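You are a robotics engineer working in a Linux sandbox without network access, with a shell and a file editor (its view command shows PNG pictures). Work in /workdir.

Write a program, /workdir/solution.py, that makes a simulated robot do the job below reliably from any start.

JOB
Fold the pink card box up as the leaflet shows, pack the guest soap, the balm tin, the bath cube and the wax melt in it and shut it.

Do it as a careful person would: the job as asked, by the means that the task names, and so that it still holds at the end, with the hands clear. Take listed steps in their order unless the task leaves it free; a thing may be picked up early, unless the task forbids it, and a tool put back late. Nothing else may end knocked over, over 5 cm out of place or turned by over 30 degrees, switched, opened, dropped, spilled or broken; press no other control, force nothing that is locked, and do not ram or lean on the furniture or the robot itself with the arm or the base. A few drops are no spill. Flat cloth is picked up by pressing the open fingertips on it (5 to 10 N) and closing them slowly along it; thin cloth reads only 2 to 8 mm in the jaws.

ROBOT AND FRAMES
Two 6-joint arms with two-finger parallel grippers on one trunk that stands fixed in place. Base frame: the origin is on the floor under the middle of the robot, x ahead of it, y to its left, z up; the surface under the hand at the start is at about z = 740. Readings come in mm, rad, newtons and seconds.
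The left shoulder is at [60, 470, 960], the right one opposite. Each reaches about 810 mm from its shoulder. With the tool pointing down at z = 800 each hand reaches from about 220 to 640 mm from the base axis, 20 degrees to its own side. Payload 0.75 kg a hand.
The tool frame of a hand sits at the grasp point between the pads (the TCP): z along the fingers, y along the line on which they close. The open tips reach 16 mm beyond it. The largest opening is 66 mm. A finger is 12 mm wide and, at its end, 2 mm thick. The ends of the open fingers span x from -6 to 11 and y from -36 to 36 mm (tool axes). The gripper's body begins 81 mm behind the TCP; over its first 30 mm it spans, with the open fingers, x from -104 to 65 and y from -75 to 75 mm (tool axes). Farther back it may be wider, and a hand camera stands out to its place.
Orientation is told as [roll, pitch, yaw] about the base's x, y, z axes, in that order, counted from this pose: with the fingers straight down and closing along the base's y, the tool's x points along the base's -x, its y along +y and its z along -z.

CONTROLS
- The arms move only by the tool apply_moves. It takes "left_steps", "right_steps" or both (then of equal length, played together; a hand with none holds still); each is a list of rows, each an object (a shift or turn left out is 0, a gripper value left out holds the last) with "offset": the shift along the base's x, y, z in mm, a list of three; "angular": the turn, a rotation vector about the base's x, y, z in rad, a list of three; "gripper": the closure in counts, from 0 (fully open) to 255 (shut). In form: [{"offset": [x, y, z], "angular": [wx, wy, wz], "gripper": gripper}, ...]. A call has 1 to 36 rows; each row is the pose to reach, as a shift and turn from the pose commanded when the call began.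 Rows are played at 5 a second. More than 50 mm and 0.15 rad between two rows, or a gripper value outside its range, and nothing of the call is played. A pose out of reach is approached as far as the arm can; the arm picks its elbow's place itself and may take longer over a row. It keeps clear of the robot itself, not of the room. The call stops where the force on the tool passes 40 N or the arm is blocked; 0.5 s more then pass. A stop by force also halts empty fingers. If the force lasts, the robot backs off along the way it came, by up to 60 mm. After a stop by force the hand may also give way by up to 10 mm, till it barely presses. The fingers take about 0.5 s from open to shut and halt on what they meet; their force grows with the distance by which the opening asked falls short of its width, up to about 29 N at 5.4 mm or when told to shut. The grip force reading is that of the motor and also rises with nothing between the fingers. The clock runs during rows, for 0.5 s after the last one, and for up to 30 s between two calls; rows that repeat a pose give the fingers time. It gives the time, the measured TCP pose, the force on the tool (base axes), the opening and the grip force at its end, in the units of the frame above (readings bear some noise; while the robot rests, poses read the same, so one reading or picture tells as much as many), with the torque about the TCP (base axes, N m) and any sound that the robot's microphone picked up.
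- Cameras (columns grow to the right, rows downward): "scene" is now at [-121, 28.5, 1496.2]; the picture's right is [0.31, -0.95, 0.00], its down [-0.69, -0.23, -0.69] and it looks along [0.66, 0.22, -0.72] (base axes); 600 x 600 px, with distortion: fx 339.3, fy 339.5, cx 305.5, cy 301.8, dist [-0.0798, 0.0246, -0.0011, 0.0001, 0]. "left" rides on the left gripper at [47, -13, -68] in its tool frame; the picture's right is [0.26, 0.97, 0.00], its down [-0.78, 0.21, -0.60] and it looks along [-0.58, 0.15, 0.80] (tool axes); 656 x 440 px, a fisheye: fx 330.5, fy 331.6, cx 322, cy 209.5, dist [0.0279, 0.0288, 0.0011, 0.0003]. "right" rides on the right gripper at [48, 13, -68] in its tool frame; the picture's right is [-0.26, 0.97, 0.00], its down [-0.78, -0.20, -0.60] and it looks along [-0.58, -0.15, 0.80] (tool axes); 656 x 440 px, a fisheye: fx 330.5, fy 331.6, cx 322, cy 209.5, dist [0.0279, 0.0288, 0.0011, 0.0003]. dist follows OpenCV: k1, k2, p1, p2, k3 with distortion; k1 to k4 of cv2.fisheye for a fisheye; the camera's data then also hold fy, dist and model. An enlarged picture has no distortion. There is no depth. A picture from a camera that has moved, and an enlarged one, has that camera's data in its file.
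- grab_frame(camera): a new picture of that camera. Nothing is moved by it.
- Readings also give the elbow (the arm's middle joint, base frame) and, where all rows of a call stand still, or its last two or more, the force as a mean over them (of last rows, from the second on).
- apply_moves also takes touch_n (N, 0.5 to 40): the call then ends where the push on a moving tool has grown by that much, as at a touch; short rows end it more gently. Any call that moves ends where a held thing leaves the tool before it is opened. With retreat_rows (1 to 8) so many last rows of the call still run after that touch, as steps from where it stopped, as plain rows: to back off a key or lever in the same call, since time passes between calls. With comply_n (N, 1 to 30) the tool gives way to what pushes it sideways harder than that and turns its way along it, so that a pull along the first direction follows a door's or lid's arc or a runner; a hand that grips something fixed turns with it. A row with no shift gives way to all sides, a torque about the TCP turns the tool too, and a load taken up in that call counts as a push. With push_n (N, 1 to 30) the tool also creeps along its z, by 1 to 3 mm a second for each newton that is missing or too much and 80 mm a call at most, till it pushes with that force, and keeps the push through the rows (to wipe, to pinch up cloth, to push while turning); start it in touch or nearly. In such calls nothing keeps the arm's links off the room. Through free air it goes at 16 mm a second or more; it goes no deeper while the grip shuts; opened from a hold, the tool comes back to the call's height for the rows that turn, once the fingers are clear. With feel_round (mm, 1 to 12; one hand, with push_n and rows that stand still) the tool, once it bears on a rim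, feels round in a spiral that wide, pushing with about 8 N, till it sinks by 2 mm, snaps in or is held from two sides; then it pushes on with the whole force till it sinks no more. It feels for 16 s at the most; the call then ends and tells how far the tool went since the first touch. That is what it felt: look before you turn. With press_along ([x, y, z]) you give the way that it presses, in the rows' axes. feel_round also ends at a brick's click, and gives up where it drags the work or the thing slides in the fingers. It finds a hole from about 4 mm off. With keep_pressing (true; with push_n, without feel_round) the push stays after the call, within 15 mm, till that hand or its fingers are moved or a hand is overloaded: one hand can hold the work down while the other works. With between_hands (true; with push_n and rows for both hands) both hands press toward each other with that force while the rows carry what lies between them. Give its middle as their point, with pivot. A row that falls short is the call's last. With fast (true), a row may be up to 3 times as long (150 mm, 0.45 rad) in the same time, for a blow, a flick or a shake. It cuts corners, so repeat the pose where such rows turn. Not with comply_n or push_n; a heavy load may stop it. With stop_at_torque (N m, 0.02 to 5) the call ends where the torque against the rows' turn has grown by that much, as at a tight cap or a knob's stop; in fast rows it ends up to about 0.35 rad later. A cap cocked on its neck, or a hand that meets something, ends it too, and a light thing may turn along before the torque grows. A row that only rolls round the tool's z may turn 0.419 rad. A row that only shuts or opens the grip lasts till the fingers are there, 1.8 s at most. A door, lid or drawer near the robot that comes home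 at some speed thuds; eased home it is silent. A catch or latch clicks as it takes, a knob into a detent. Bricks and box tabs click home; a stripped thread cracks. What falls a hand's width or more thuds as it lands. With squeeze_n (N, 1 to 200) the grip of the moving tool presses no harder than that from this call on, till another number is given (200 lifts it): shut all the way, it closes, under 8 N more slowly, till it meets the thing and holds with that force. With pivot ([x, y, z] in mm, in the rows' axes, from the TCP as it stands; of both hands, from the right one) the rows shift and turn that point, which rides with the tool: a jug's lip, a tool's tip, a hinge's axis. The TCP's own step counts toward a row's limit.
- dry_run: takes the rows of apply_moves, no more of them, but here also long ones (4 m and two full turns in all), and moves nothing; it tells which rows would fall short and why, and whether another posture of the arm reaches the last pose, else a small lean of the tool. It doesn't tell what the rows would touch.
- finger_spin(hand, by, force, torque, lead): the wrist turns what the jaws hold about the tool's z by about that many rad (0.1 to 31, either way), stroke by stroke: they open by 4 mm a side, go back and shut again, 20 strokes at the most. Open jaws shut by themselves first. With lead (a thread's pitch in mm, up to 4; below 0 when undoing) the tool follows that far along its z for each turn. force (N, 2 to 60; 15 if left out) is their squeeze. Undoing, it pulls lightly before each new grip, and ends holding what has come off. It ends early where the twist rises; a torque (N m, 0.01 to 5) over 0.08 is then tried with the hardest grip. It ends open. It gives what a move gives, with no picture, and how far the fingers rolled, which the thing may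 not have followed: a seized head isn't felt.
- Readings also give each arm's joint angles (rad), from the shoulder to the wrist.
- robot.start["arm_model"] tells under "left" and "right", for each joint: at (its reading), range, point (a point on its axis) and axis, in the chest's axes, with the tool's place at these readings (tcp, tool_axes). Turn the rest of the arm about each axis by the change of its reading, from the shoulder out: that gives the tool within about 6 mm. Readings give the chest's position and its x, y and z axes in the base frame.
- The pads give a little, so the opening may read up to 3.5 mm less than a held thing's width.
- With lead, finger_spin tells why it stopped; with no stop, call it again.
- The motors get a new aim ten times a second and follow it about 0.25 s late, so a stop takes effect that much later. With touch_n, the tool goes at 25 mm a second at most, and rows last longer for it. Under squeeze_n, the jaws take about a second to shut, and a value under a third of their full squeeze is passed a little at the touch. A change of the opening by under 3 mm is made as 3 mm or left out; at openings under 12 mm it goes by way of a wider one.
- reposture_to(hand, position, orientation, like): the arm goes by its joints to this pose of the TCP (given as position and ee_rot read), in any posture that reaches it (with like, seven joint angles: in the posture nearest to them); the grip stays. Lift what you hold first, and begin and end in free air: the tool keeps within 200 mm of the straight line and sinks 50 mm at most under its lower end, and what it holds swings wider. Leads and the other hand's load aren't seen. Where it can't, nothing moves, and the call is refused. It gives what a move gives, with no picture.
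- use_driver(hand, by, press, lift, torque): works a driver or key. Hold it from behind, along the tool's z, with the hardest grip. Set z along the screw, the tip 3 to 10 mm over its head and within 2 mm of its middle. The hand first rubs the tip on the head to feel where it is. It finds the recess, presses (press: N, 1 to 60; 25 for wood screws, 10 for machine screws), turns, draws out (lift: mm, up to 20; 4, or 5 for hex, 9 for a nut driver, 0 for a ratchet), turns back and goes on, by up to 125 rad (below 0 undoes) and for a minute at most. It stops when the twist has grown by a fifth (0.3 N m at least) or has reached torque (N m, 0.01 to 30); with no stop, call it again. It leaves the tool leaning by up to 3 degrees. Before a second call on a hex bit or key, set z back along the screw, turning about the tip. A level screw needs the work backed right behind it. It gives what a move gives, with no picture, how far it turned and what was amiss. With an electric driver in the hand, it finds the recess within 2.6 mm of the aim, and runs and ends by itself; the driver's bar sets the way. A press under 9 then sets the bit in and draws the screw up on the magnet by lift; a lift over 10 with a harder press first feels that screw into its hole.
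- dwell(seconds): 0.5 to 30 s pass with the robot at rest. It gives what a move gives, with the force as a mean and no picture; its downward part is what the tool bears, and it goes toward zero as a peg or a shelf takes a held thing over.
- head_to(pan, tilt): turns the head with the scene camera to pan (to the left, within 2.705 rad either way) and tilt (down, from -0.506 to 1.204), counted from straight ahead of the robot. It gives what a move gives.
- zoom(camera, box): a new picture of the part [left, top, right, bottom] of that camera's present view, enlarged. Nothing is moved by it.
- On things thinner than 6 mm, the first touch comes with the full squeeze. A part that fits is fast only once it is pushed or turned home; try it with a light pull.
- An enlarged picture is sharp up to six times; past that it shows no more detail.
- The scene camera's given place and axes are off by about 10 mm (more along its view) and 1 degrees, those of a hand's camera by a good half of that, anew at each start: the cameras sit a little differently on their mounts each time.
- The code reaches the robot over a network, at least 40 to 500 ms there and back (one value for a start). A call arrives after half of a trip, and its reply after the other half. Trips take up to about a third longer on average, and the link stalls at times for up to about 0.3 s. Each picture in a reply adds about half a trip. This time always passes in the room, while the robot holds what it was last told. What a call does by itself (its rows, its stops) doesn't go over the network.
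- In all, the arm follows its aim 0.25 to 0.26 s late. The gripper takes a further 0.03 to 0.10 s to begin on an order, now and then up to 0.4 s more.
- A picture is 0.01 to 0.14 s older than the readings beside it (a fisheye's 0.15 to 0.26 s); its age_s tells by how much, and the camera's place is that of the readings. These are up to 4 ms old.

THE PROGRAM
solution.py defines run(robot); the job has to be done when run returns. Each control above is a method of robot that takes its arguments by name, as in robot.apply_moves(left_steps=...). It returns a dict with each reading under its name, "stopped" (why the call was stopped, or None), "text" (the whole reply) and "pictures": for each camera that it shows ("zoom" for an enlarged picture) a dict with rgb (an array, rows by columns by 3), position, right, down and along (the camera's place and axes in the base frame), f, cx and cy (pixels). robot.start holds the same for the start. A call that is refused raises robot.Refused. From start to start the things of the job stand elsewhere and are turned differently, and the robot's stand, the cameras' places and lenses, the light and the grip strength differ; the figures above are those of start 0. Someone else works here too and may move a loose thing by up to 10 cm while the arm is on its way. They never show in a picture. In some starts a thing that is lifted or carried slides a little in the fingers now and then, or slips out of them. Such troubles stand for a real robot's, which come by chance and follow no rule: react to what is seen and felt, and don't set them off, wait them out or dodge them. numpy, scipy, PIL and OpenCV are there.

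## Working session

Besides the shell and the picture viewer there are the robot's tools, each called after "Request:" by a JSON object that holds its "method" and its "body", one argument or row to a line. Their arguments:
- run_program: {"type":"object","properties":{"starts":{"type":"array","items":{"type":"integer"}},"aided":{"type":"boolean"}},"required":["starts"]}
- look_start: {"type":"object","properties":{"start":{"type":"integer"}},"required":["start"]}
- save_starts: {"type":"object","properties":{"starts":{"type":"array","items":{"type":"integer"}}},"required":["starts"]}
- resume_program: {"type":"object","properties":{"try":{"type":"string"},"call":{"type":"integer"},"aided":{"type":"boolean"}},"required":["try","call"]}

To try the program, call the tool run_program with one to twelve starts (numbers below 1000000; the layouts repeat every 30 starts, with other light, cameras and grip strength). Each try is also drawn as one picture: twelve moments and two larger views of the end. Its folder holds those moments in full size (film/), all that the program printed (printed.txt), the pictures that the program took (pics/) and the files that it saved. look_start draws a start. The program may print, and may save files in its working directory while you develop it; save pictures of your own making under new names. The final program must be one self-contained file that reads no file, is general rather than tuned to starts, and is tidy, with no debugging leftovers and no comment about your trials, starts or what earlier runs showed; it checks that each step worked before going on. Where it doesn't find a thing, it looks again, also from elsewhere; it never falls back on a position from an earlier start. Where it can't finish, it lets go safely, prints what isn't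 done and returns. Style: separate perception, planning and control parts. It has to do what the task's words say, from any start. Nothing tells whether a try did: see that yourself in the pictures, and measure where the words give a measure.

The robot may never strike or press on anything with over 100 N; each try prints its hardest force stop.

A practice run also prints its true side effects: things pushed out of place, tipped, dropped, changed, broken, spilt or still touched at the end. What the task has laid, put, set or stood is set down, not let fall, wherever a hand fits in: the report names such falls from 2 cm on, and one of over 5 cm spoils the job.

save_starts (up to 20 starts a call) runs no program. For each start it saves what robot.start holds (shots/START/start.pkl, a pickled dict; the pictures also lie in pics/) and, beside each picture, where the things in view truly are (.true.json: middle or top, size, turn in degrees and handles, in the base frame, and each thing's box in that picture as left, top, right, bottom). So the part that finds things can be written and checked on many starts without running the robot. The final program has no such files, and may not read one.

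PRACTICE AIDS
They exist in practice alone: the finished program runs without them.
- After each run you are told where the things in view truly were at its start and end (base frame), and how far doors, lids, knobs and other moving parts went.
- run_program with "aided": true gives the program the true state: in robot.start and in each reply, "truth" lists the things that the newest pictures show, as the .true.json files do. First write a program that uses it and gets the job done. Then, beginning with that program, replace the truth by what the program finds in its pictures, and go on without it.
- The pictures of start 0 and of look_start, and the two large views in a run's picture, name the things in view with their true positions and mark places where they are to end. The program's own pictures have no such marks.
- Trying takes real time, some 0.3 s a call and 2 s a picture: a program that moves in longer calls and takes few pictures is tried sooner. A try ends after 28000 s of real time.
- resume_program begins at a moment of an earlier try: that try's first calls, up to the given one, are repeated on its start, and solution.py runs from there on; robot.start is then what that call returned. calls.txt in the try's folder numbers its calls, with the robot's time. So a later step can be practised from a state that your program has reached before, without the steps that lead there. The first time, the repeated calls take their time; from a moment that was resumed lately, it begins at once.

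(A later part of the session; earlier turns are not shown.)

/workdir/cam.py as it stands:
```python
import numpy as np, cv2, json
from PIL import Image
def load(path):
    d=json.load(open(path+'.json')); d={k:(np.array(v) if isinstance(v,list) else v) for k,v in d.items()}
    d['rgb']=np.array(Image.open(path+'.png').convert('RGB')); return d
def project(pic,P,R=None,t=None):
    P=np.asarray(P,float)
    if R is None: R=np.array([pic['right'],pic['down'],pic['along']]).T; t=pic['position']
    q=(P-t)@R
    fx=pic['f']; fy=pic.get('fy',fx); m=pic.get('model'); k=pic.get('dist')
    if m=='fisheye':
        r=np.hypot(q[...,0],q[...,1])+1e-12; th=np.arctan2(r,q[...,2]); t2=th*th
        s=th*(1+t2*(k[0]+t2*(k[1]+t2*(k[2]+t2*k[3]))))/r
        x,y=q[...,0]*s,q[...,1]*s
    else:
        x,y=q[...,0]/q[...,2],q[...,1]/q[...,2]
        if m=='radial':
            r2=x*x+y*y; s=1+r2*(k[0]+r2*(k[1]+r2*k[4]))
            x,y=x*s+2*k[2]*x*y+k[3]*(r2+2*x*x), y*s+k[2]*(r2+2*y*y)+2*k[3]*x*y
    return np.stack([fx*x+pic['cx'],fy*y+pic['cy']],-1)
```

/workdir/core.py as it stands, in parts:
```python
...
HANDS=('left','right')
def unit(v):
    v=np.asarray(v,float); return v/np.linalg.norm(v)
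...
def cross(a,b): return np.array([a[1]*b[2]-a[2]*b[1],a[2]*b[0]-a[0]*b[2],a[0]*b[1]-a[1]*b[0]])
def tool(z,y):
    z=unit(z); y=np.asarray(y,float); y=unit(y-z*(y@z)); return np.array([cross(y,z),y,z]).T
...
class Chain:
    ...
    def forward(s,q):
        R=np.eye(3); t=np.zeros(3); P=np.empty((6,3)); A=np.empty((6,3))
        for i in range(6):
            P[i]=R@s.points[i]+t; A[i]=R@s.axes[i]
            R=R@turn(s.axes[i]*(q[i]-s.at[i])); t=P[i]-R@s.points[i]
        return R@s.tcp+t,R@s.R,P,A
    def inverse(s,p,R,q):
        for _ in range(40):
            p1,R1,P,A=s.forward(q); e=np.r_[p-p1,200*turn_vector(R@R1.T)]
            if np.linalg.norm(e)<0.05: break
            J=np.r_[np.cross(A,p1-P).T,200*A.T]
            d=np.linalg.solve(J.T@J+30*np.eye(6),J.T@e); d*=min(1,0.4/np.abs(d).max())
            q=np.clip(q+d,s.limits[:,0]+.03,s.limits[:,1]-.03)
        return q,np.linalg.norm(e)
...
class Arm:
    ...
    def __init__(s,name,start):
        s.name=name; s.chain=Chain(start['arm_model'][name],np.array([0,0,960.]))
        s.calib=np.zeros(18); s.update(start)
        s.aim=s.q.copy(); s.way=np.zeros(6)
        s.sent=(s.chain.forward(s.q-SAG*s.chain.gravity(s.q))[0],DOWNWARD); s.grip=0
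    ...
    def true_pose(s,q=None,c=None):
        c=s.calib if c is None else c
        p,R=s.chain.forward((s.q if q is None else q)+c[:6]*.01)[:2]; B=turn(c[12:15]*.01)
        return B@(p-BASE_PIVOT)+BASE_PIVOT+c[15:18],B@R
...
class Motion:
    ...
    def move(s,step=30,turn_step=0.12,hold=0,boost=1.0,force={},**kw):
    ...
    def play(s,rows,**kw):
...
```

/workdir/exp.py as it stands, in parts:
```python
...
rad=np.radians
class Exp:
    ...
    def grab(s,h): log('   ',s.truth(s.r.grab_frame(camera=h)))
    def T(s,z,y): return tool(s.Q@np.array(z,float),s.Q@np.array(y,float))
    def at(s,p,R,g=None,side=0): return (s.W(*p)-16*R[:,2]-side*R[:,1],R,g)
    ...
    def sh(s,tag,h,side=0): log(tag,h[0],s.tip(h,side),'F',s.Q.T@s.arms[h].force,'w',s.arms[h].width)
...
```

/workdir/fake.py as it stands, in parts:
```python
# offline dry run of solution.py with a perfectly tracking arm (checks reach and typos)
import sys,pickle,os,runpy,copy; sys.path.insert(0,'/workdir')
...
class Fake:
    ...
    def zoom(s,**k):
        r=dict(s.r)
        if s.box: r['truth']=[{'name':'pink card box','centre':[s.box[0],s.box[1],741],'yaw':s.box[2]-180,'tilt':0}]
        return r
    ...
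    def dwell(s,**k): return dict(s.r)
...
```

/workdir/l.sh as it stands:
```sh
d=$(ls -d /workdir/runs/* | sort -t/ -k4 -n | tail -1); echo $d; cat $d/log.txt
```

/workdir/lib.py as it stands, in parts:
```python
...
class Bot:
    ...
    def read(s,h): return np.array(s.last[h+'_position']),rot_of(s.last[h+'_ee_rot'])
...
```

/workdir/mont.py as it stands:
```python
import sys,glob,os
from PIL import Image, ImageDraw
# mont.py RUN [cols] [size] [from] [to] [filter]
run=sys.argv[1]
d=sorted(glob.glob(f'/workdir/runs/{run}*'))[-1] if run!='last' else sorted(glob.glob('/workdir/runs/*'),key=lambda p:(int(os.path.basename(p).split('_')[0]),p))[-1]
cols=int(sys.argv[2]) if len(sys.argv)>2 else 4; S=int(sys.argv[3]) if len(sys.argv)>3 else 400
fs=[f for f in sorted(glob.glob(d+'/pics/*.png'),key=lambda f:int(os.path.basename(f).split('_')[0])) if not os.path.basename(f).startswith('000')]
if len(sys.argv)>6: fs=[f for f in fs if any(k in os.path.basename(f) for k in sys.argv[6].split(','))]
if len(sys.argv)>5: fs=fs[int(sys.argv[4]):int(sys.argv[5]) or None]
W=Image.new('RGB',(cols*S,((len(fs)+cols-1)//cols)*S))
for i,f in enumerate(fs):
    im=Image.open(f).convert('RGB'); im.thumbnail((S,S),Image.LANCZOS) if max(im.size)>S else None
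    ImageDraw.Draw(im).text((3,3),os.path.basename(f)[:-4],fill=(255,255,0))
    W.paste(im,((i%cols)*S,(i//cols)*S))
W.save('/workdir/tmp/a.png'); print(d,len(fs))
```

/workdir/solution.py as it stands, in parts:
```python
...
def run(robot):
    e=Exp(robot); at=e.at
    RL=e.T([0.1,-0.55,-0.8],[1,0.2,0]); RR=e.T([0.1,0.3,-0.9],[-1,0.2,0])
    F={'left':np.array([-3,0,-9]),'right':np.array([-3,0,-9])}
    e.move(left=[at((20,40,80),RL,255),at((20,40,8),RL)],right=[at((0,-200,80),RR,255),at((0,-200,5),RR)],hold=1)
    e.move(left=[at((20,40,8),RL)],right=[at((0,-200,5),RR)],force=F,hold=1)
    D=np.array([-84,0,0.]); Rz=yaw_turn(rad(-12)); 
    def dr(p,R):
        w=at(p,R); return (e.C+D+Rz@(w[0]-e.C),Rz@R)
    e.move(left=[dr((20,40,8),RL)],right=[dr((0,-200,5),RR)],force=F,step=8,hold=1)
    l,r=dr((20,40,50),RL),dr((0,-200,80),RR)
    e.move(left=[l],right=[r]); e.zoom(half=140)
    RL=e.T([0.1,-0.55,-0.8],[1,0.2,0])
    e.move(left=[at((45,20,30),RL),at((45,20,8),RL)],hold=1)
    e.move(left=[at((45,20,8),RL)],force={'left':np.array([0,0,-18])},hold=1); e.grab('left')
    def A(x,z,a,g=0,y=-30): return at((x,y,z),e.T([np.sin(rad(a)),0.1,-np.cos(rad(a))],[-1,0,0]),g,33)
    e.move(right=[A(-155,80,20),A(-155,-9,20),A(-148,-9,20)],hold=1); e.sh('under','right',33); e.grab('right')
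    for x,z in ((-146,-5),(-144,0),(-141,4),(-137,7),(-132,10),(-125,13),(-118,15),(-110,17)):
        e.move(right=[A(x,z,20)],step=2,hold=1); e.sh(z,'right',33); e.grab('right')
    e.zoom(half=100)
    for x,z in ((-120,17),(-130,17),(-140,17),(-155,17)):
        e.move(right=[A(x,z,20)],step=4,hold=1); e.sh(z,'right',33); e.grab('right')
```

View /workdir/tmp/a.png

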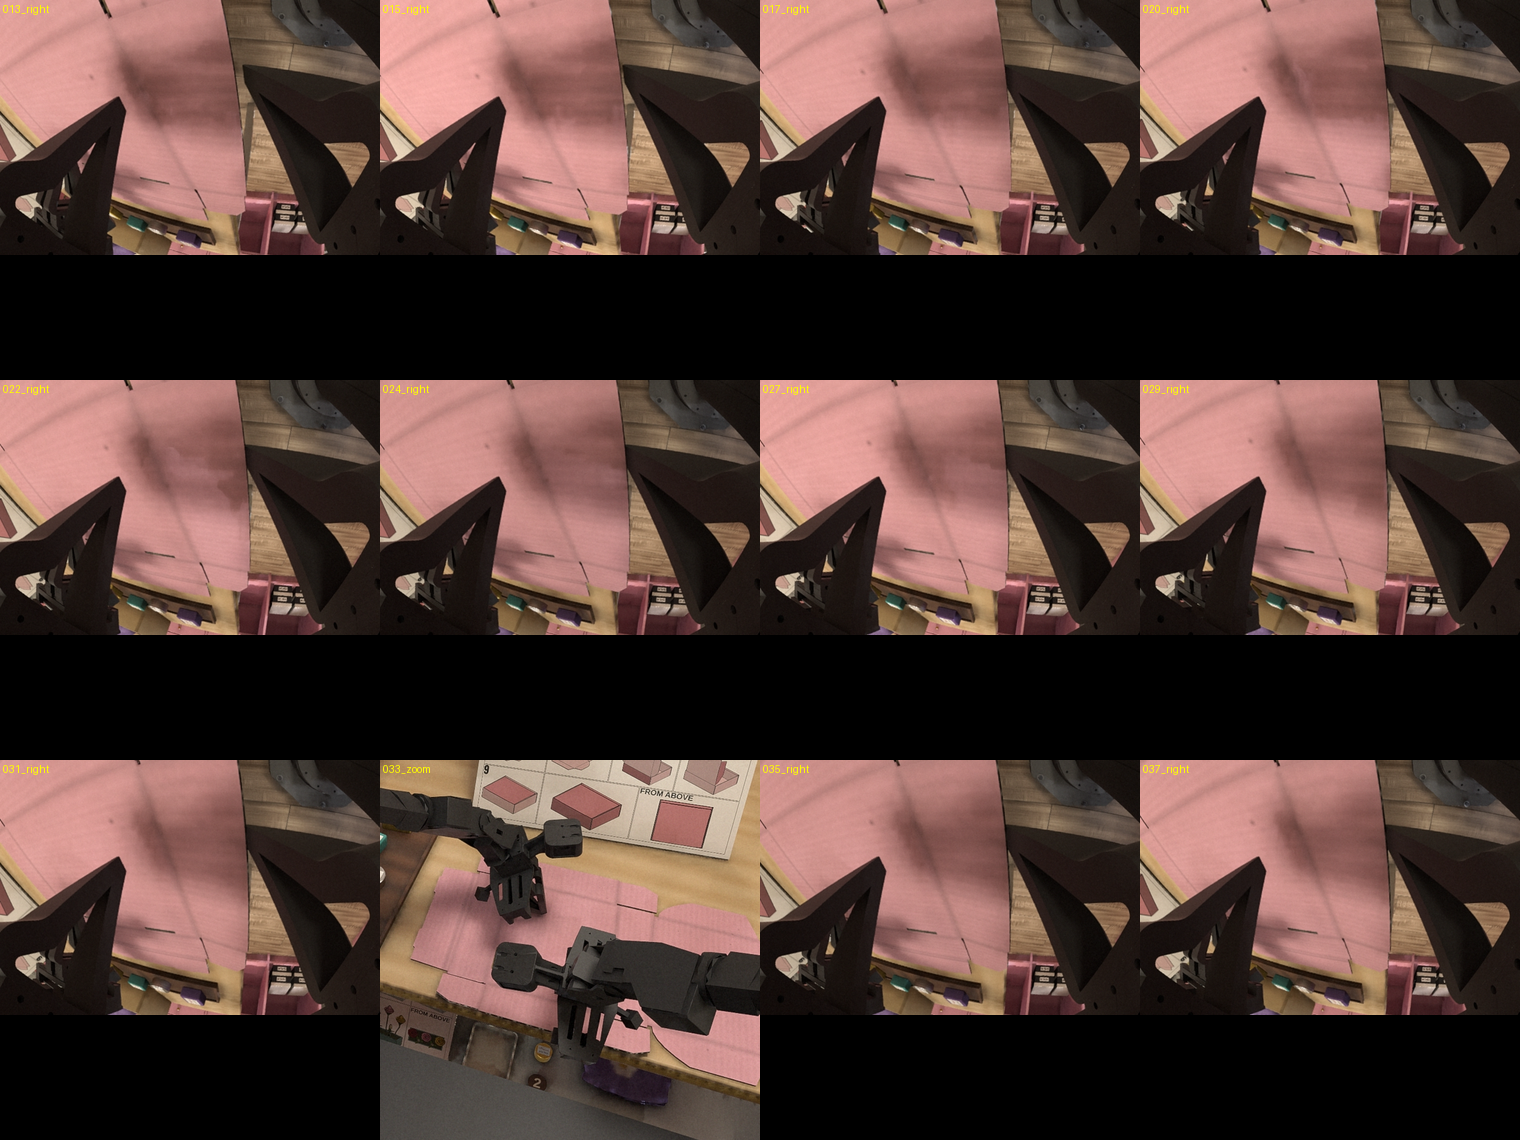

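```bash
cd /workdir && python3 - <<'E'
s=open('solution.py').read()
i=s.index("    def A(x,z,a")
s=s[:i]+'''    def A(x,z,a,g=0,y=-30): return at((x,y,z),e.T([np.sin(rad(a)),0.1,-np.cos(rad(a))],[-1,0,0]),g,33)
    def arc(ph,d=8,r=51.2):
        a=max(0,min(20,90-ph)); c,s=np.cos(rad(ph)),np.sin(rad(ph))
        if ph>90: r,d=43,0
        return A(-96.5-r*c-1.5*s+d*np.sin(rad(a)),1.3+r*s-1.5*c-d*np.cos(rad(a)),a)
    def push(ph,N=3,M=2): c,s=np.cos(rad(ph)),np.sin(rad(ph)); k=N if ph<60 else 0; return {'right':e.Q@[k*c+M*s,0,-k*s+M*c]}
    e.move(right=[A(-155,80,20),A(-155,-8,20),arc(0)],hold=1); e.sh('under','right',33); e.grab('right')
    for ph in (10,20,30,45,60,75,90):
        e.move(right=[arc(ph-7),arc(ph)],step=3,hold=1,force=push(ph)); e.sh(ph,'right',33); e.grab('right')
    for ph in (75,60,45,30,15):
        e.move(right=[arc(ph+7),arc(ph)],step=3,hold=1,force=push(ph,2,0)); e.sh(ph,'right',33); e.grab('right')
    e.zoom(half=100)
    for top in (120,150,170):
        e.move(right=[arc(p) for p in range(20,top+1,10)],step=4,hold=1); e.sh(top,'right',33); e.grab('right')
        e.move(right=[arc(p) for p in range(top,19,-10)],step=4,hold=1); e.sh('back','right',33); e.grab('right')
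        robot.dwell(seconds=20); e.grab('right')
    e.zoom(half=100)
'''
s=s.replace("at((45,20","at((70,50")
open('solution.py','w').write(s)
E
python3 fake.py 0 429 -19 2
```

```text
fake done
```

Request:
{"method": "run_program", "body": {
  "starts": [0],
  "aided": true
}}

```text
start 0: the program ran to its end; ended at 162 s after 56 calls; force stops 0; side effects: treat box is still touched; picture: runs/021_start0/film.png
truly, at the start (base frame, mm): pink card box middle [493.0, -20.0, 741.0], turned -171.0 degrees; guest soap middle [393.0, 302.0, 757.0], turned -89.0 degrees; pink card box inside top [493.0, -22.0, 743.0], turned -171.0 degrees; balm tin middle [460.0, 276.0, 755.0], turned -93.0 degrees; bath cube middle [528.0, 303.0, 758.0], turned -100.0 degrees; wax melt middle [594.0, 279.0, 755.0], turned -87.0 degrees; pink card box right side middle [372.0, -40.0, 741.0], turned to 0.0 degrees (shut 90.0, open 0.0); pink card box right front ear middle [355.0, 67.0, 741.0], turned to -0.0 degrees (shut 90.0, open 0.0); pink card box right back ear middle [390.0, -145.0, 741.0], turned to 0.0 degrees (shut 90.0, open 0.0); pink card box front wall middle [476.0, 86.0, 741.0], turned to -0.0 degrees (shut 90.0, open 0.0); pink card box back wall middle [510.0, -126.0, 741.0], turned to -0.0 degrees (shut 90.0, open 0.0); pink card box wall top middle [471.0, 114.0, 741.0], turned to -0.0 degrees (shut 90.0, open 0.0); treat tray middle [492.0, 281.0, 745.0], turned -93.0 degrees; pink card box inner wall middle [467.0, 142.0, 741.0], turned to -0.0 degrees (shut 90.0, open 0.0); pink card box right lid wing middle [417.0, -248.0, 741.0], turned to 0.0 degrees (shut 90.0, open 0.0); pink card box lid middle [527.0, -227.0, 741.0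], turned to 0.0 degrees (shut 90.0, open 0.0)
truly, at the end (base frame, mm): pink card box middle [442.0, -19.0, 741.0], turned -173.0 degrees; guest soap middle [393.0, 302.0, 757.0], turned -89.0 degrees; pink card box inside top [443.0, -21.0, 743.0], turned -173.0 degrees; balm tin middle [460.0, 276.0, 755.0], turned -93.0 degrees; bath cube middle [528.0, 303.0, 758.0], turned -100.0 degrees; wax melt middle [594.0, 279.0, 755.0], turned -87.0 degrees; pink card box right side middle [346.0, -30.0, 767.0], turned to 87.8 degrees (shut 90.0, open 0.0); pink card box right back ear middle [341.0, -133.0, 766.0], turned to -34.9 degrees (shut 90.0, open 0.0); pink card box left front ear middle [551.0, 102.0, 742.0], turned to 0.1 degrees (shut 90.0, open 0.0); pink card box left side middle [564.0, -5.0, 742.0], turned to 1.2 degrees (shut 90.0, open 0.0); pink card box front wall middle [430.0, 88.0, 742.0], turned to 0.2 degrees (shut 90.0, open 0.0); pink card box wall top middle [427.0, 116.0, 742.0], turned to -0.0 degrees (shut 90.0, open 0.0); pink card box inner wall middle [423.0, 145.0, 742.0], turned to -0.0 degrees (shut 90.0, open 0.0); pink card box right front ear middle [317.0, 70.0, 766.0], turned to -34.9 degrees (shut 90.0, open 0.0); pink card box back wall middle [455.0, -125.0, 742.0], turned to 0.0 degrees (shut 90.0, open 0.0); pink card box left back ear middle [576.0, -111.0, 742.0], turned to 0.0 degrees (shut 90.0, open 0.0)
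truly, parts that move: pink card box right side turns from 90 (shut) to 0 (open) degrees: 0 at the start, 0 to 157.8 on the way, 87.8 at the end; pink card box right front ear turns from 90 (shut) to 0 (open) degrees: -0 at the start, -65 to -0 on the way, -34.9 at the end; pink card box right back ear turns from 90 (shut) to 0 (open) degrees: 0 at the start, -65 to 0.2 on the way, -34.9 at the end; pink card box front wall turns from 90 (shut) to 0 (open) degrees: -0 at the start, -0 to 0.5 on the way, 0.2 at the end; pink card box back wall turns from 90 (shut) to 0 (open) degrees: -0 at the start, -0 to 0.8 on the way, 0 at the end; pink card box wall top turns from 90 (shut) to 0 (open) degrees: -0 at the start, -0 to -0 on the way, -0 at the end; pink card box inner wall turns from 90 (shut) to 0 (open) degrees: -0 at the start, -0 to -0 on the way, -0 at the end; pink card box right lid wing turns from 90 (shut) to 0 (open) degrees: 0 at the start, 0 to 0.3 on the way, 0.3 at the end
```

```bash
cd /workdir && sh l.sh
```

```text
/workdir/runs/021_start0
    BOX[428.0, -19.0, 742.0],1.0,t0
    BOX[428.0, -19.0, 741.0],1.0,t0
under r [-145.9  -30.4  -11. ] F [-4.9 -7.   3.2] w 66.0
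    BOX[428.0, -19.0, 741.0],1.0,t0
10 r [-144.9  -30.3   -2.4] F [-1.7 -0.3 -8.1] w 66.0
    BOX[428.0, -19.0, 741.0],1.0,t0 right side=4
20 r [-145.3  -31.1    3.5] F [-2.9  1.1 -8.6] w 66.0
    BOX[429.0, -20.0, 742.0],2.0,t0 right side=7
30 r [-144.3  -32.    10.2] F [-3.1 -0.4 -9.1] w 66.0
    BOX[431.0, -21.0, 743.0],3.0,t1 right side=10 left side=1
45 r [-144.1  -31.9   17. ] F [-7.7 -1.8 -9.9] w 66.0
    BOX[432.0, -23.0, 745.0],4.0,t2 right side=13 left side=2 back wall=0
60 r [-139.9  -30.4   24.8] F [-9.1 -4.4 -9.5] w 66.0
    BOX[436.0, -22.0, 747.0],5.0,t3 right side=15 left side=3 front wall=0 back wall=1
75 r [-119.   -28.5   39.4] F [-11.4  -9.9   1.8] w 66.0
    BOX[443.0, -19.0, 741.0],6.0,t0 right side=54 left side=1 front wall=0
90 r [-104.6  -25.5   44.3] F [-12.1  -9.6   3.6] w 66.0
    BOX[443.0, -18.0, 741.0],6.0,t0 right side=83 left side=1 front wall=0
75 r [-113.9  -28.2   38.3] F [ 6.3  9.5 -5.2] w 66.0
    BOX[443.0, -19.0, 741.0],6.0,t0 right side=69 left side=1 front wall=0
60 r [-122.   -29.4   34.2] F [ 6.5  8.3 -3.7] w 66.0
    BOX[443.0, -19.0, 741.0],6.0,t0 right side=58 left side=1 front wall=0
45 r [-129.8  -30.8   27.1] F [1.5 2.  2.1] w 66.0
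    BOX[443.0, -19.0, 741.0],6.0,t0 right side=46 left side=1 front wall=0
30 r [-136.4  -32.    16.4] F [1.  0.8 3.4] w 66.0
    BOX[443.0, -19.0, 741.0],6.0,t0 right side=42 left side=1 front wall=0
15 r [-140.7  -30.3    4.8] F [2.5 0.9 4.1] w 66.0
    BOX[443.0, -19.0, 741.0],6.0,t0 right side=42 left side=1 front wall=0
    BOX[443.0, -19.0, 741.0],6.0,t0 right side=42 left side=1 front wall=0
120 r [-83.7 -27.   38.6] F [-13.1  -9.4   4.3] w 66.0
    BOX[443.0, -19.0, 741.0],6.0,t0 right side=111 left side=1 front wall=0
back r [-141.7  -30.3    8.3] F [0.6 1.1 2.8] w 66.0
    BOX[443.0, -19.0, 741.0],6.0,t0 right side=58 left side=1 front wall=0
    BOX[443.0, -19.0, 741.0],6.0,t0 right side=58 left side=1 front wall=0
150 r [-66.4 -28.   28. ] F [-15.1 -10.5   9.7] w 66.0
    BOX[443.0, -19.0, 741.0],7.0,t0 right side=140 left side=1 right back ear=-11 right front ear=-11
back r [-141.6  -29.6    8.4] F [1.6 0.4 4. ] w 66.0
    BOX[443.0, -19.0, 741.0],7.0,t0 right side=75 right back ear=-1 left side=1 right front ear=-1
    BOX[443.0, -19.0, 741.0],7.0,t0 right side=75 right back ear=-1 left side=1 right front ear=-1
170 r [-61.1 -28.9  19.1] F [-15.9 -12.2  15.2] w 66.0
    BOX[443.0, -19.0, 741.0],7.0,t0 right side=158 right back ear=-65 left side=1 right front ear=-65
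back r [-140.9  -29.3    9.1] F [1.9 1.3 3.7] w 66.0
    BOX[443.0, -19.0, 741.0],7.0,t0 right side=88 right back ear=-35 left side=1 right front ear=-35
    BOX[442.0, -19.0, 741.0],7.0,t0 right side=88 right back ear=-35 left side=1 right front ear=-35
    BOX[442.0, -19.0, 741.0],7.0,t0 right side=88 right back ear=-35 left side=1 right front ear=-35
```

```bash
cd /workdir
cat > solution.py <<'E'
import sys; sys.path.insert(0,'/workdir')
from exp import *
def run(robot):
    e=Exp(robot); at=e.at; ar=e.arms['right']
    p=np.array([380,0,980.]); v=unit(p+[0,-70,0]-e.sc['position']); z=unit(np.cross(v,[-0.7,0,-0.7])); z*=np.sign(z[1])
    out=[]
    for y,g in ((np.cross(z,v),255),(np.cross(z,v),0),(v,0)):
        R=tool(z,y)
        e.move(right=[(p,R,g)],hold=2)
        u,w=project(e.sc,p-90*z); r=robot.zoom(camera='scene',box=[int(u-75),int(w-75),int(u+75),int(w+75)])
        out.append((r['pictures']['zoom'],ar.true_pose()))
    pickle.dump(out,open('grip.pkl','wb'))
    e.move(right=[at((-120,-30,120),e.T([0,0,-1],[-1,0,0]),0)])
    def P(a,z,g=None,x=-92): return at((x,-30,z),e.T([np.sin(rad(a)),0,-np.cos(rad(a))],[-1,0,0]),g,-29)
    e.move(right=[P(4,30,0),P(4,3)],hold=1); e.sh('down','right',-33)
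    F={'right':np.array([0,0,-14])}
    e.move(right=[P(4,3)],hold=1,force=F); e.sh('press','right',-33); e.grab('right')
    e.move(right=[P(4,3,255)],hold=4,force=F,squeeze_n=7); e.sh('squeeze','right',-29); e.grab('right')
    for a in (0,-5,-10,-20,-30,-40):
        e.move(right=[P(a,3)],turn_step=0.03,hold=1,force=F); e.sh(a,'right',-ar.width/2); e.grab('right')
    e.zoom(half=100)
    e.move(right=[P(-10,3),P(-10,3,0),P(-10,3,0),P(-10,3,0),P(-10,60)],force=F); e.grab('right')
E
python3 fake.py 0
```

```text
fake doneTraceback (most recent call last):
  File "/workdir/fake.py", line 31, in <module>
    try: runpy.run_path('/workdir/solution.py')['run'](Fake(int(sys.argv[1]),box))
         ~~~~~~~~~~~~~~~~~~~~~~~~~~~~~~~~~~~~~~~~~~~~~^^^^^^^^^^^^^^^^^^^^^^^^^^^^
  File "/workdir/solution.py", line 11, in run
    out.append((r['pictures']['zoom'],ar.true_pose()))
                ~~~~~~~~~~~~~^^^^^^^^
KeyError: 'zoom'
```

Request:
{"method": "run_program", "body": {
  "starts": [0],
  "aided": true
}}

```text
start 0: the program ran to its end; ended at 37 s after 27 calls; force stops 0; side effects: none; picture: runs/022_start0/film.png
truly, at the start (base frame, mm): pink card box middle [493.0, -20.0, 741.0], turned -171.0 degrees; guest soap middle [393.0, 302.0, 757.0], turned -89.0 degrees; pink card box inside top [493.0, -22.0, 743.0], turned -171.0 degrees; balm tin middle [460.0, 276.0, 755.0], turned -93.0 degrees; bath cube middle [528.0, 303.0, 758.0], turned -100.0 degrees; wax melt middle [594.0, 279.0, 755.0], turned -87.0 degrees; pink card box right side middle [372.0, -40.0, 741.0], turned to 0.0 degrees (shut 90.0, open 0.0); pink card box right front ear middle [355.0, 67.0, 741.0], turned to -0.0 degrees (shut 90.0, open 0.0); pink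 card box right back ear middle [390.0, -145.0, 741.0], turned to 0.0 degrees (shut 90.0, open 0.0); pink card box front wall middle [476.0, 86.0, 741.0], turned to -0.0 degrees (shut 90.0, open 0.0); pink card box back wall middle [510.0, -126.0, 741.0], turned to -0.0 degrees (shut 90.0, open 0.0); pink card box wall top middle [471.0, 114.0, 741.0], turned to -0.0 degrees (shut 90.0, open 0.0); treat tray middle [492.0, 281.0, 745.0], turned -93.0 degrees; pink card box inner wall middle [467.0, 142.0, 741.0], turned to -0.0 degrees (shut 90.0, open 0.0); pink card box right lid wing middle [417.0, -248.0, 741.0], turned to 0.0 degrees (shut 90.0, open 0.0); pink card box lid middle [527.0, -227.0, 741.0], turned to 0.0 degrees (shut 90.0, open 0.0)
truly, at the end (base frame, mm): pink card box middle [462.0, -49.0, 742.0], turned -165.0 degrees; guest soap middle [393.0, 302.0, 757.0], turned -89.0 degrees; pink card box inside top [462.0, -50.0, 743.0], turned -165.0 degrees; balm tin middle [460.0, 276.0, 755.0], turned -93.0 degrees; bath cube middle [528.0, 303.0, 758.0], turned -100.0 degrees; wax melt middle [594.0, 279.0, 755.0], turned -87.0 degrees; pink card box right side middle [344.0, -80.0, 742.0], turned to -0.0 degrees (shut 90.0, open 0.0); pink card box right back ear middle [372.0, -183.0, 742.0], turned to 0.1 degrees (shut 90.0, open 0.0); pink card box right front ear middle [316.0, 24.0, 742.0], turned to 0.1 degrees (shut 90.0, open 0.0); pink card box right lid wing middle [409.0, -283.0, 742.0], turned to 0.0 degrees (shut 90.0, open 0.0); pink card box back wall middle [490.0, -152.0, 742.0], turned to -0.0 degrees (shut 90.0, open 0.0); pink card box front wall middle [434.0, 55.0, 742.0], turned to 0.0 degrees (shut 90.0, open 0.0); pink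 card box lid middle [516.0, -251.0, 742.0], turned to 0.0 degrees (shut 90.0, open 0.0); pink card box wall top middle [427.0, 83.0, 742.0], turned to 0.0 degrees (shut 90.0, open 0.0); pink card box inner wall middle [419.0, 110.0, 742.0], turned to 0.0 degrees (shut 90.0, open 0.0); pink card box left side middle [580.0, -17.0, 742.0], turned to 0.0 degrees (shut 90.0, open 0.0)
truly, parts that move: pink card box right side turns from 90 (shut) to 0 (open) degrees: 0 at the start, -0.1 to 0 on the way, -0 at the end; pink card box right front ear turns from 90 (shut) to 0 (open) degrees: -0 at the start, -0 to 0.1 on the way, 0.1 at the end; pink card box right back ear turns from 90 (shut) to 0 (open) degrees: 0 at the start, 0 to 0.1 on the way, 0.1 at the end; pink card box front wall turns from 90 (shut) to 0 (open) degrees: -0 at the start, -0 to -0 on the way, 0 at the end; pink card box back wall turns from 90 (shut) to 0 (open) degrees: -0 at the start, -0 to -0 on the way, -0 at the end; pink card box wall top turns from 90 (shut) to 0 (open) degrees: -0 at the start, -0 to -0 on the way, 0 at the end; pink card box inner wall turns from 90 (shut) to 0 (open) degrees: -0 at the start, -0 to -0 on the way, 0 at the end; pink card box right lid wing turns from 90 (shut) to 0 (open) degrees: 0 at the start, 0 to 0 on the way, 0 at the end
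```

```bash
cd /workdir && sh l.sh && python3 mont.py last 4 380 3 15
```

```text
/workdir/runs/022_start0
  text: right hand out of reach, approached as far as the arm can: row 14 (row 14: the arm can't take that pose from this posture; short by 6.0 mm and 0.087 rad)
  text: right hand out of reach, approached as far as the arm can: row 1 (row 1: the arm can't take that pose from this posture; short by 1.0 mm and 0.105 rad)
down r [-164.9  -68.1   28.4] F [-3.  -2.8  2.7] w 66.0
press r [-165.9  -68.6   25.6] F [-1.9 -1.2 14.7] w 66.0
    BOX[493.0, -20.0, 741.0],9.0,t0
squeeze r [-169.9  -69.6   13.9] F [7.6 4.7 6.1] w 0.0
    BOX[474.0, -40.0, 741.0],13.0,t0
0 r [-158.2  -45.8    4.1] F [13.2  8.6 -4.3] w 0.0
    BOX[460.0, -50.0, 742.0],15.0,t0
-5 r [-156.7  -44.2   10.2] F [10.2  6.2 -4.1] w 0.0
    BOX[460.0, -50.0, 742.0],15.0,t0
-10 r [-154.5  -42.9   12.4] F [-15.   -7.    5.2] w 0.0
    BOX[460.0, -50.0, 742.0],15.0,t0
  text: right hand out of reach, approached as far as the arm can: row 5 (row 5: joint 2 at its end (1 is at the shoulder); short by 3.0 mm and 0.052 rad)
-20 r [-147.5  -39.9   31.9] F [-16.7  -7.9   4.6] w 0.0
    BOX[460.0, -50.0, 742.0],15.0,t0
  text: right hand out of reach, approached as far as the arm can: row 3 (row 3: joint 2 at its end (1 is at the shoulder); short by 4.0 mm and 0.07 rad)
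-30 r [-147.4  -41.1   33.5] F [2.1 1.5 0.9] w 0.0
    BOX[460.0, -50.0, 742.0],15.0,t0
  text: right hand out of reach, approached as far as the arm can: row 2 (row 2: joint 2 at its end (1 is at the shoulder); short by 4.0 mm and 0.052 rad)
-40 r [-149.1  -41.6   35.1] F [6.1 3.2 0.6] w 0.0
    BOX[460.0, -50.0, 742.0],15.0,t0
    BOX[460.0, -50.0, 742.0],15.0,t0
    BOX[462.0, -49.0, 742.0],15.0,t0
/workdir/runs/022_start0 10
```

View /workdir/tmp/a.png

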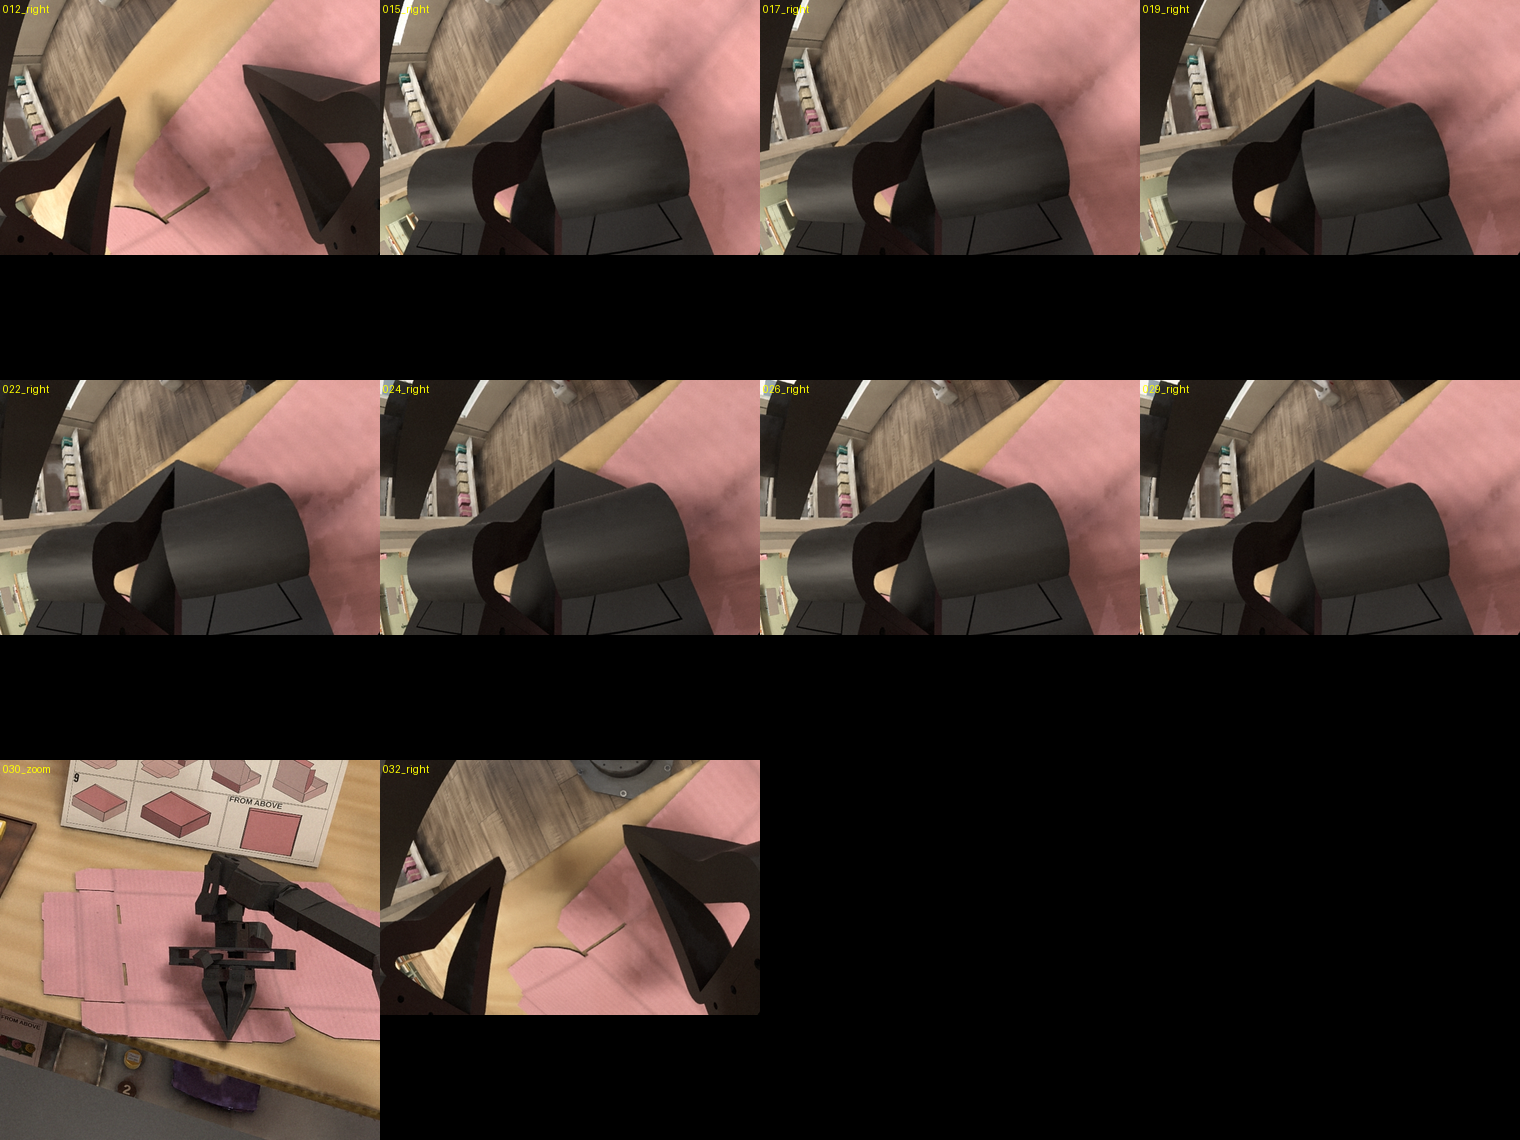

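```bash
cd /workdir && cat > tmp/sil.py <<'E'
import sys,pickle; sys.path.insert(0,'/workdir')
from core import *
from cam import project
out=pickle.load(open('/workdir/runs/022_start0/grip.pkl','rb')); ims=[]
st=pickle.load(open('/workdir/shots/0/start.pkl','rb')); print(np.degrees(np.array(st['arm_model']['right']['range'])).round(0))
for k,(pic,(p,R)) in enumerate(out):
    v=R.T@unit(p-pic['position']); print(v.round(2),pic['rgb'].shape)
    ax=1 if abs(v[0])>abs(v[1]) else 0
    zz,aa=np.meshgrid(np.arange(-230,50,.5),np.arange(-140,140,.5))
    P=p+zz[...,None]*R[:,2]+aa[...,None]*R[:,ax]
    uv=np.array(project(pic,P.reshape(-1,3))); uv=uv.reshape(*zz.shape,2) if uv.shape[-1]==2 else uv.T.reshape(*zz.shape,2)
    im=cv2.remap(np.asarray(pic['rgb']),uv[...,0].astype('f4'),uv[...,1].astype('f4'),cv2.INTER_LINEAR); im=(255*(im/255.)**.55).astype('u1')
    for t in range(-220,50,20): cv2.line(im,((t+230)*2,0),((t+230)*2,560),(0,200,255),1); cv2.putText(im,str(t),((t+230)*2,12),0,.33,(255,255,0))
    for t in range(-120,140,20): cv2.line(im,(0,(t+140)*2),(560,(t+140)*2),(0,200,255),1); cv2.putText(im,'xy'[ax]+str(t),(0,(t+140)*2),0,.33,(255,255,0))
    ims.append(im)
cv2.imwrite('/workdir/tmp/a.png',np.hstack(ims)[...,::-1])
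E
python3 tmp/sil.py
```

```text
[[-175.  175.]
 [-104.   70.]
 [   0.    0.]
 [   2.  178.]
 [-175.  175.]
 [-105.  126.]
 [-175.  175.]]
[ 0.58 -0.46  0.67] (600, 600, 3)
[ 0.58 -0.45  0.67] (600, 600, 3)
[ 0.59 -0.45  0.67] (600, 600, 3)
```

View /workdir/tmp/a.png

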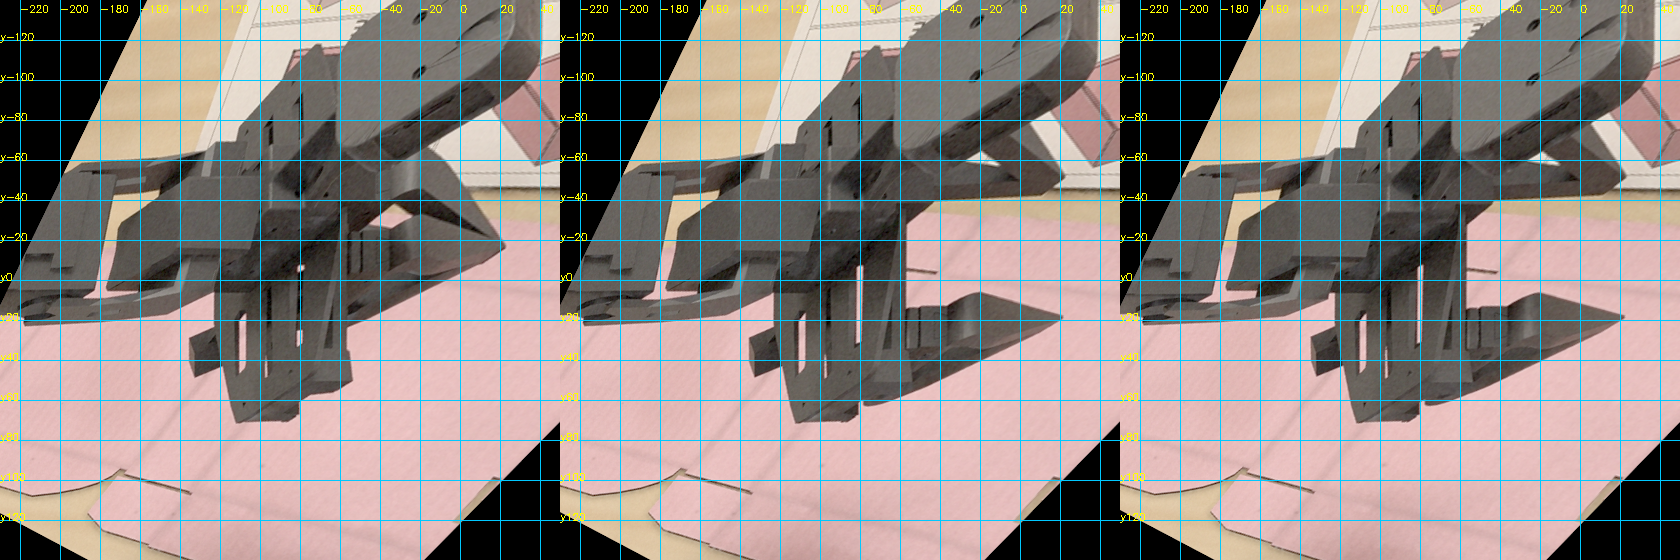

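```bash
cd /workdir && cat > solution.py <<'E'
import sys; sys.path.insert(0,'/workdir')
from exp import *
def run(robot):
    m=Motion(robot); rng=np.random.default_rng(1); rec=[]
    for k in range(40):
        rows={}
        for h,sg in (('left',1),('right',-1)):
            a=m.arms[h]
            while 1:
                p=np.array([rng.uniform(280,560),sg*rng.uniform(140,330),rng.uniform(830,950)])
                R=tool([rng.uniform(-.6,.6),-sg*rng.uniform(-.3,.8),-1],[np.sin(t:=rng.uniform(-1.6,1.6)),np.cos(t),0])
                q,e=a.chain.inverse(p,R,a.aim)
                if e<1 and q[4]>.3 and q[2]>.5 and abs(q[3])<1.5 and abs(q[5])<2.9 and (p[1]*sg>200 or p[0]<450): break
            rows[h]=[(*a.chain.forward(a.aim+(q-a.aim)*t)[:2],None,q) for t in np.linspace(.1,1,10)]; rows[h]+=rows[h][-1:]*3; a.aim=q
        if not m.play(rows) or 'out of reach' in m.reply['text']: break
        for h in HANDS:
            a=m.arms[h]; rec.append((h,a.aim,a.q,a.force,np.array(m.reply[h+'_moment']),a.sent))
    pickle.dump((rec,{h:m.arms[h].chain for h in HANDS}),open('rec.pkl','wb'))
E
python3 fake.py 0 2>&1 | tail -3
```

```text
fake done
```

Request:
{"method": "run_program", "body": {
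  "starts": [0,4],
  "aided": true
}}

```text
start 0: the program ran to its end; ended at 182 s after 40 calls; force stops 0; side effects: none; picture: runs/023_start0/film.png
truly, at the start (base frame, mm): pink card box middle [493.0, -20.0, 741.0], turned -171.0 degrees; guest soap middle [393.0, 302.0, 757.0], turned -89.0 degrees; pink card box inside top [493.0, -22.0, 743.0], turned -171.0 degrees; balm tin middle [460.0, 276.0, 755.0], turned -93.0 degrees; bath cube middle [528.0, 303.0, 758.0], turned -100.0 degrees; wax melt middle [594.0, 279.0, 755.0], turned -87.0 degrees; pink card box right side middle [372.0, -40.0, 741.0], turned to 0.0 degrees (shut 90.0, open 0.0); pink card box right front ear middle [355.0, 67.0, 741.0], turned to -0.0 degrees (shut 90.0, open 0.0); pink card box right back ear middle [390.0, -145.0, 741.0], turned to 0.0 degrees (shut 90.0, open 0.0); pink card box front wall middle [476.0, 86.0, 741.0], turned to -0.0 degrees (shut 90.0, open 0.0); pink card box back wall middle [510.0, -126.0, 741.0], turned to -0.0 degrees (shut 90.0, open 0.0); pink card box wall top middle [471.0, 114.0, 741.0], turned to -0.0 degrees (shut 90.0, open 0.0); treat tray middle [492.0, 281.0, 745.0], turned -93.0 degrees; pink card box inner wall middle [467.0, 142.0, 741.0], turned to -0.0 degrees (shut 90.0, open 0.0); pink card box right lid wing middle [417.0, -248.0, 741.0], turned to 0.0 degrees (shut 90.0, open 0.0); pink card box lid middle [527.0, -227.0, 741.0], turned to 0.0 degrees (shut 90.0, open 0.0)
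truly, at the end (base frame, mm): pink card box middle [493.0, -20.0, 741.0], turned -171.0 degrees; guest soap middle [393.0, 302.0, 757.0], turned -89.0 degrees; pink card box inside top [493.0, -22.0, 743.0], turned -171.0 degrees; balm tin middle [460.0, 276.0, 755.0], turned -93.0 degrees; bath cube middle [528.0, 303.0, 758.0], turned -100.0 degrees; wax melt middle [594.0, 279.0, 755.0], turned -87.0 degrees; pink card box right lid wing middle [417.0, -248.0, 741.0], turned to 0.0 degrees (shut 90.0, open 0.0); pink card box inner wall middle [467.0, 142.0, 741.0], turned to -0.0 degrees (shut 90.0, open 0.0); pink card box wall top middle [471.0, 114.0, 741.0], turned to -0.0 degrees (shut 90.0, open 0.0); pink card box front wall middle [476.0, 86.0, 741.0], turned to -0.0 degrees (shut 90.0, open 0.0); pink card box right front ear middle [355.0, 67.0, 741.0], turned to -0.0 degrees (shut 90.0, open 0.0); pink card box lid flap middle [542.0, -323.0, 741.0], turned to 0.0 degrees (shut 90.0, open 0.0); treat tray middle [492.0, 281.0, 745.0], turned -93.0 degrees; pink card box lid middle [527.0, -227.0, 741.0], turned to 0.0 degrees (shut 90.0, open 0.0); pink card box right back ear middle [390.0, -145.0, 741.0], turned to 0.0 degrees (shut 90.0, open 0.0); pink card box left front ear middle [596.0, 106.0, 741.0], turned to -0.0 degrees (shut 90.0, open 0.0)
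truly, parts that move: pink card box right side turns from 90 (shut) to 0 (open) degrees: 0 at the start, 0 to 0 on the way, 0 at the end; pink card box right front ear turns from 90 (shut) to 0 (open) degrees: -0 at the start, -0 to -0 on the way, -0 at the end; pink card box right back ear turns from 90 (shut) to 0 (open) degrees: 0 at the start, 0 to 0 on the way, 0 at the end; pink card box front wall turns from 90 (shut) to 0 (open) degrees: -0 at the start, -0 to -0 on the way, -0 at the end; pink card box back wall turns from 90 (shut) to 0 (open) degrees: -0 at the start, -0 to -0 on the way, -0 at the end; pink card box wall top turns from 90 (shut) to 0 (open) degrees: -0 at the start, -0 to -0 on the way, -0 at the end; pink card box inner wall turns from 90 (shut) to 0 (open) degrees: -0 at the start, -0 to -0 on the way, -0 at the end; pink card box right lid wing turns from 90 (shut) to 0 (open) degrees: 0 at the start, 0 to 0 on the way, 0 at the end

start 4: the program ran to its end; ended at 183 s after 40 calls; force stops 0; side effects: none; picture: runs/023_start4/film.png
truly, at the start (base frame, mm): pink card box middle [402.0, -102.0, 741.0], turned -177.0 degrees; guest soap middle [331.0, 250.0, 757.0], turned -91.0 degrees; pink card box inside top [402.0, -104.0, 743.0], turned -177.0 degrees; balm tin middle [397.0, 222.0, 755.0], turned -95.0 degrees; bath cube middle [465.0, 247.0, 758.0], turned -102.0 degrees; wax melt middle [532.0, 222.0, 755.0], turned -89.0 degrees; treat tray middle [430.0, 226.0, 745.0], turned -95.0 degrees; pink card box right side middle [280.0, -109.0, 741.0], turned to 0.0 degrees (shut 90.0, open 0.0); pink card box right front ear middle [274.0, -2.0, 741.0], turned to -0.0 degrees (shut 90.0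, open 0.0); purple t-shirt middle [625.0, 444.0, 780.0], its own corners (two of the hem, then the upper outer ends) [[621.0, 364.0, 746.0], [602.0, 439.0, 745.0], [723.0, 460.0, 745.0], [552.0, 383.0, 747.0]], the middle of its top edge [677.0, 534.0, 745.0], 17% lying open; pink card box front wall middle [395.0, 5.0, 741.0], turned to -0.0 degrees (shut 90.0, open 0.0); returns basket middle [635.0, 435.0, 782.0], turned 0.0 degrees; pink card box right back ear middle [286.0, -216.0, 741.0], turned to 0.0 degrees (shut 90.0, open 0.0); pink card box wall top middle [394.0, 34.0, 741.0], turned to -0.0 degrees (shut 90.0, open 0.0); pink card box inner wall middle [392.0, 62.0, 741.0], turned to -0.0 degrees (shut 90.0, open 0.0); pink card box back wall middle [408.0, -209.0, 741.0], turned to -0.0 degrees (shut 90.0, open 0.0)
truly, at the end (base frame, mm): pink card box middle [402.0, -102.0, 741.0], turned -177.0 degrees; guest soap middle [331.0, 250.0, 757.0], turned -91.0 degrees; pink card box inside top [402.0, -104.0, 743.0], turned -177.0 degrees; balm tin middle [397.0, 222.0, 755.0], turned -95.0 degrees; bath cube middle [465.0, 247.0, 758.0], turned -102.0 degrees; wax melt middle [532.0, 222.0, 755.0], turned -89.0 degrees; pink card box lid middle [414.0, -311.0, 741.0], turned to 0.0 degrees (shut 90.0, open 0.0); treat tray middle [430.0, 226.0, 745.0], turned -95.0 degrees; pink card box right lid wing middle [303.0, -321.0, 741.0], turned to 0.0 degrees (shut 90.0, open 0.0); pink card box back wall middle [408.0, -209.0, 741.0], turned to -0.0 degrees (shut 90.0, open 0.0); pink card box lid flap middle [420.0, -408.0, 741.0], turned to 0.0 degrees (shut 90.0, open 0.0); pink card box inner wall middle [392.0, 62.0, 741.0], turned to -0.0 degrees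 (shut 90.0, open 0.0); pink card box left lid wing middle [526.0, -307.0, 741.0], turned to 0.0 degrees (shut 90.0, open 0.0); pink card box right back ear middle [286.0, -216.0, 741.0], turned to 0.0 degrees (shut 90.0, open 0.0); pink card box wall top middle [394.0, 34.0, 741.0], turned to -0.0 degrees (shut 90.0, open 0.0); pink card box left back ear middle [530.0, -201.0, 741.0], turned to 0.0 degrees (shut 90.0, open 0.0)
truly, parts that move: pink card box right side turns from 90 (shut) to 0 (open) degrees: 0 at the start, 0 to 0 on the way, 0 at the end; pink card box right front ear turns from 90 (shut) to 0 (open) degrees: -0 at the start, -0 to -0 on the way, -0 at the end; pink card box front wall turns from 90 (shut) to 0 (open) degrees: -0 at the start, -0 to -0 on the way, -0 at the end; pink card box right back ear turns from 90 (shut) to 0 (open) degrees: 0 at the start, 0 to 0 on the way, 0 at the end; pink card box wall top turns from 90 (shut) to 0 (open) degrees: -0 at the start, -0 to -0 on the way, -0 at the end; pink card box inner wall turns from 90 (shut) to 0 (open) degrees: -0 at the start, -0 to -0 on the way, -0 at the end; pink card box back wall turns from 90 (shut) to 0 (open) degrees: -0 at the start, -0 to -0 on the way, -0 at the end; pink card box left back ear turns from 90 (shut) to 0 (open) degrees: 0 at the start, 0 to 0 on the way, 0 at the end
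```

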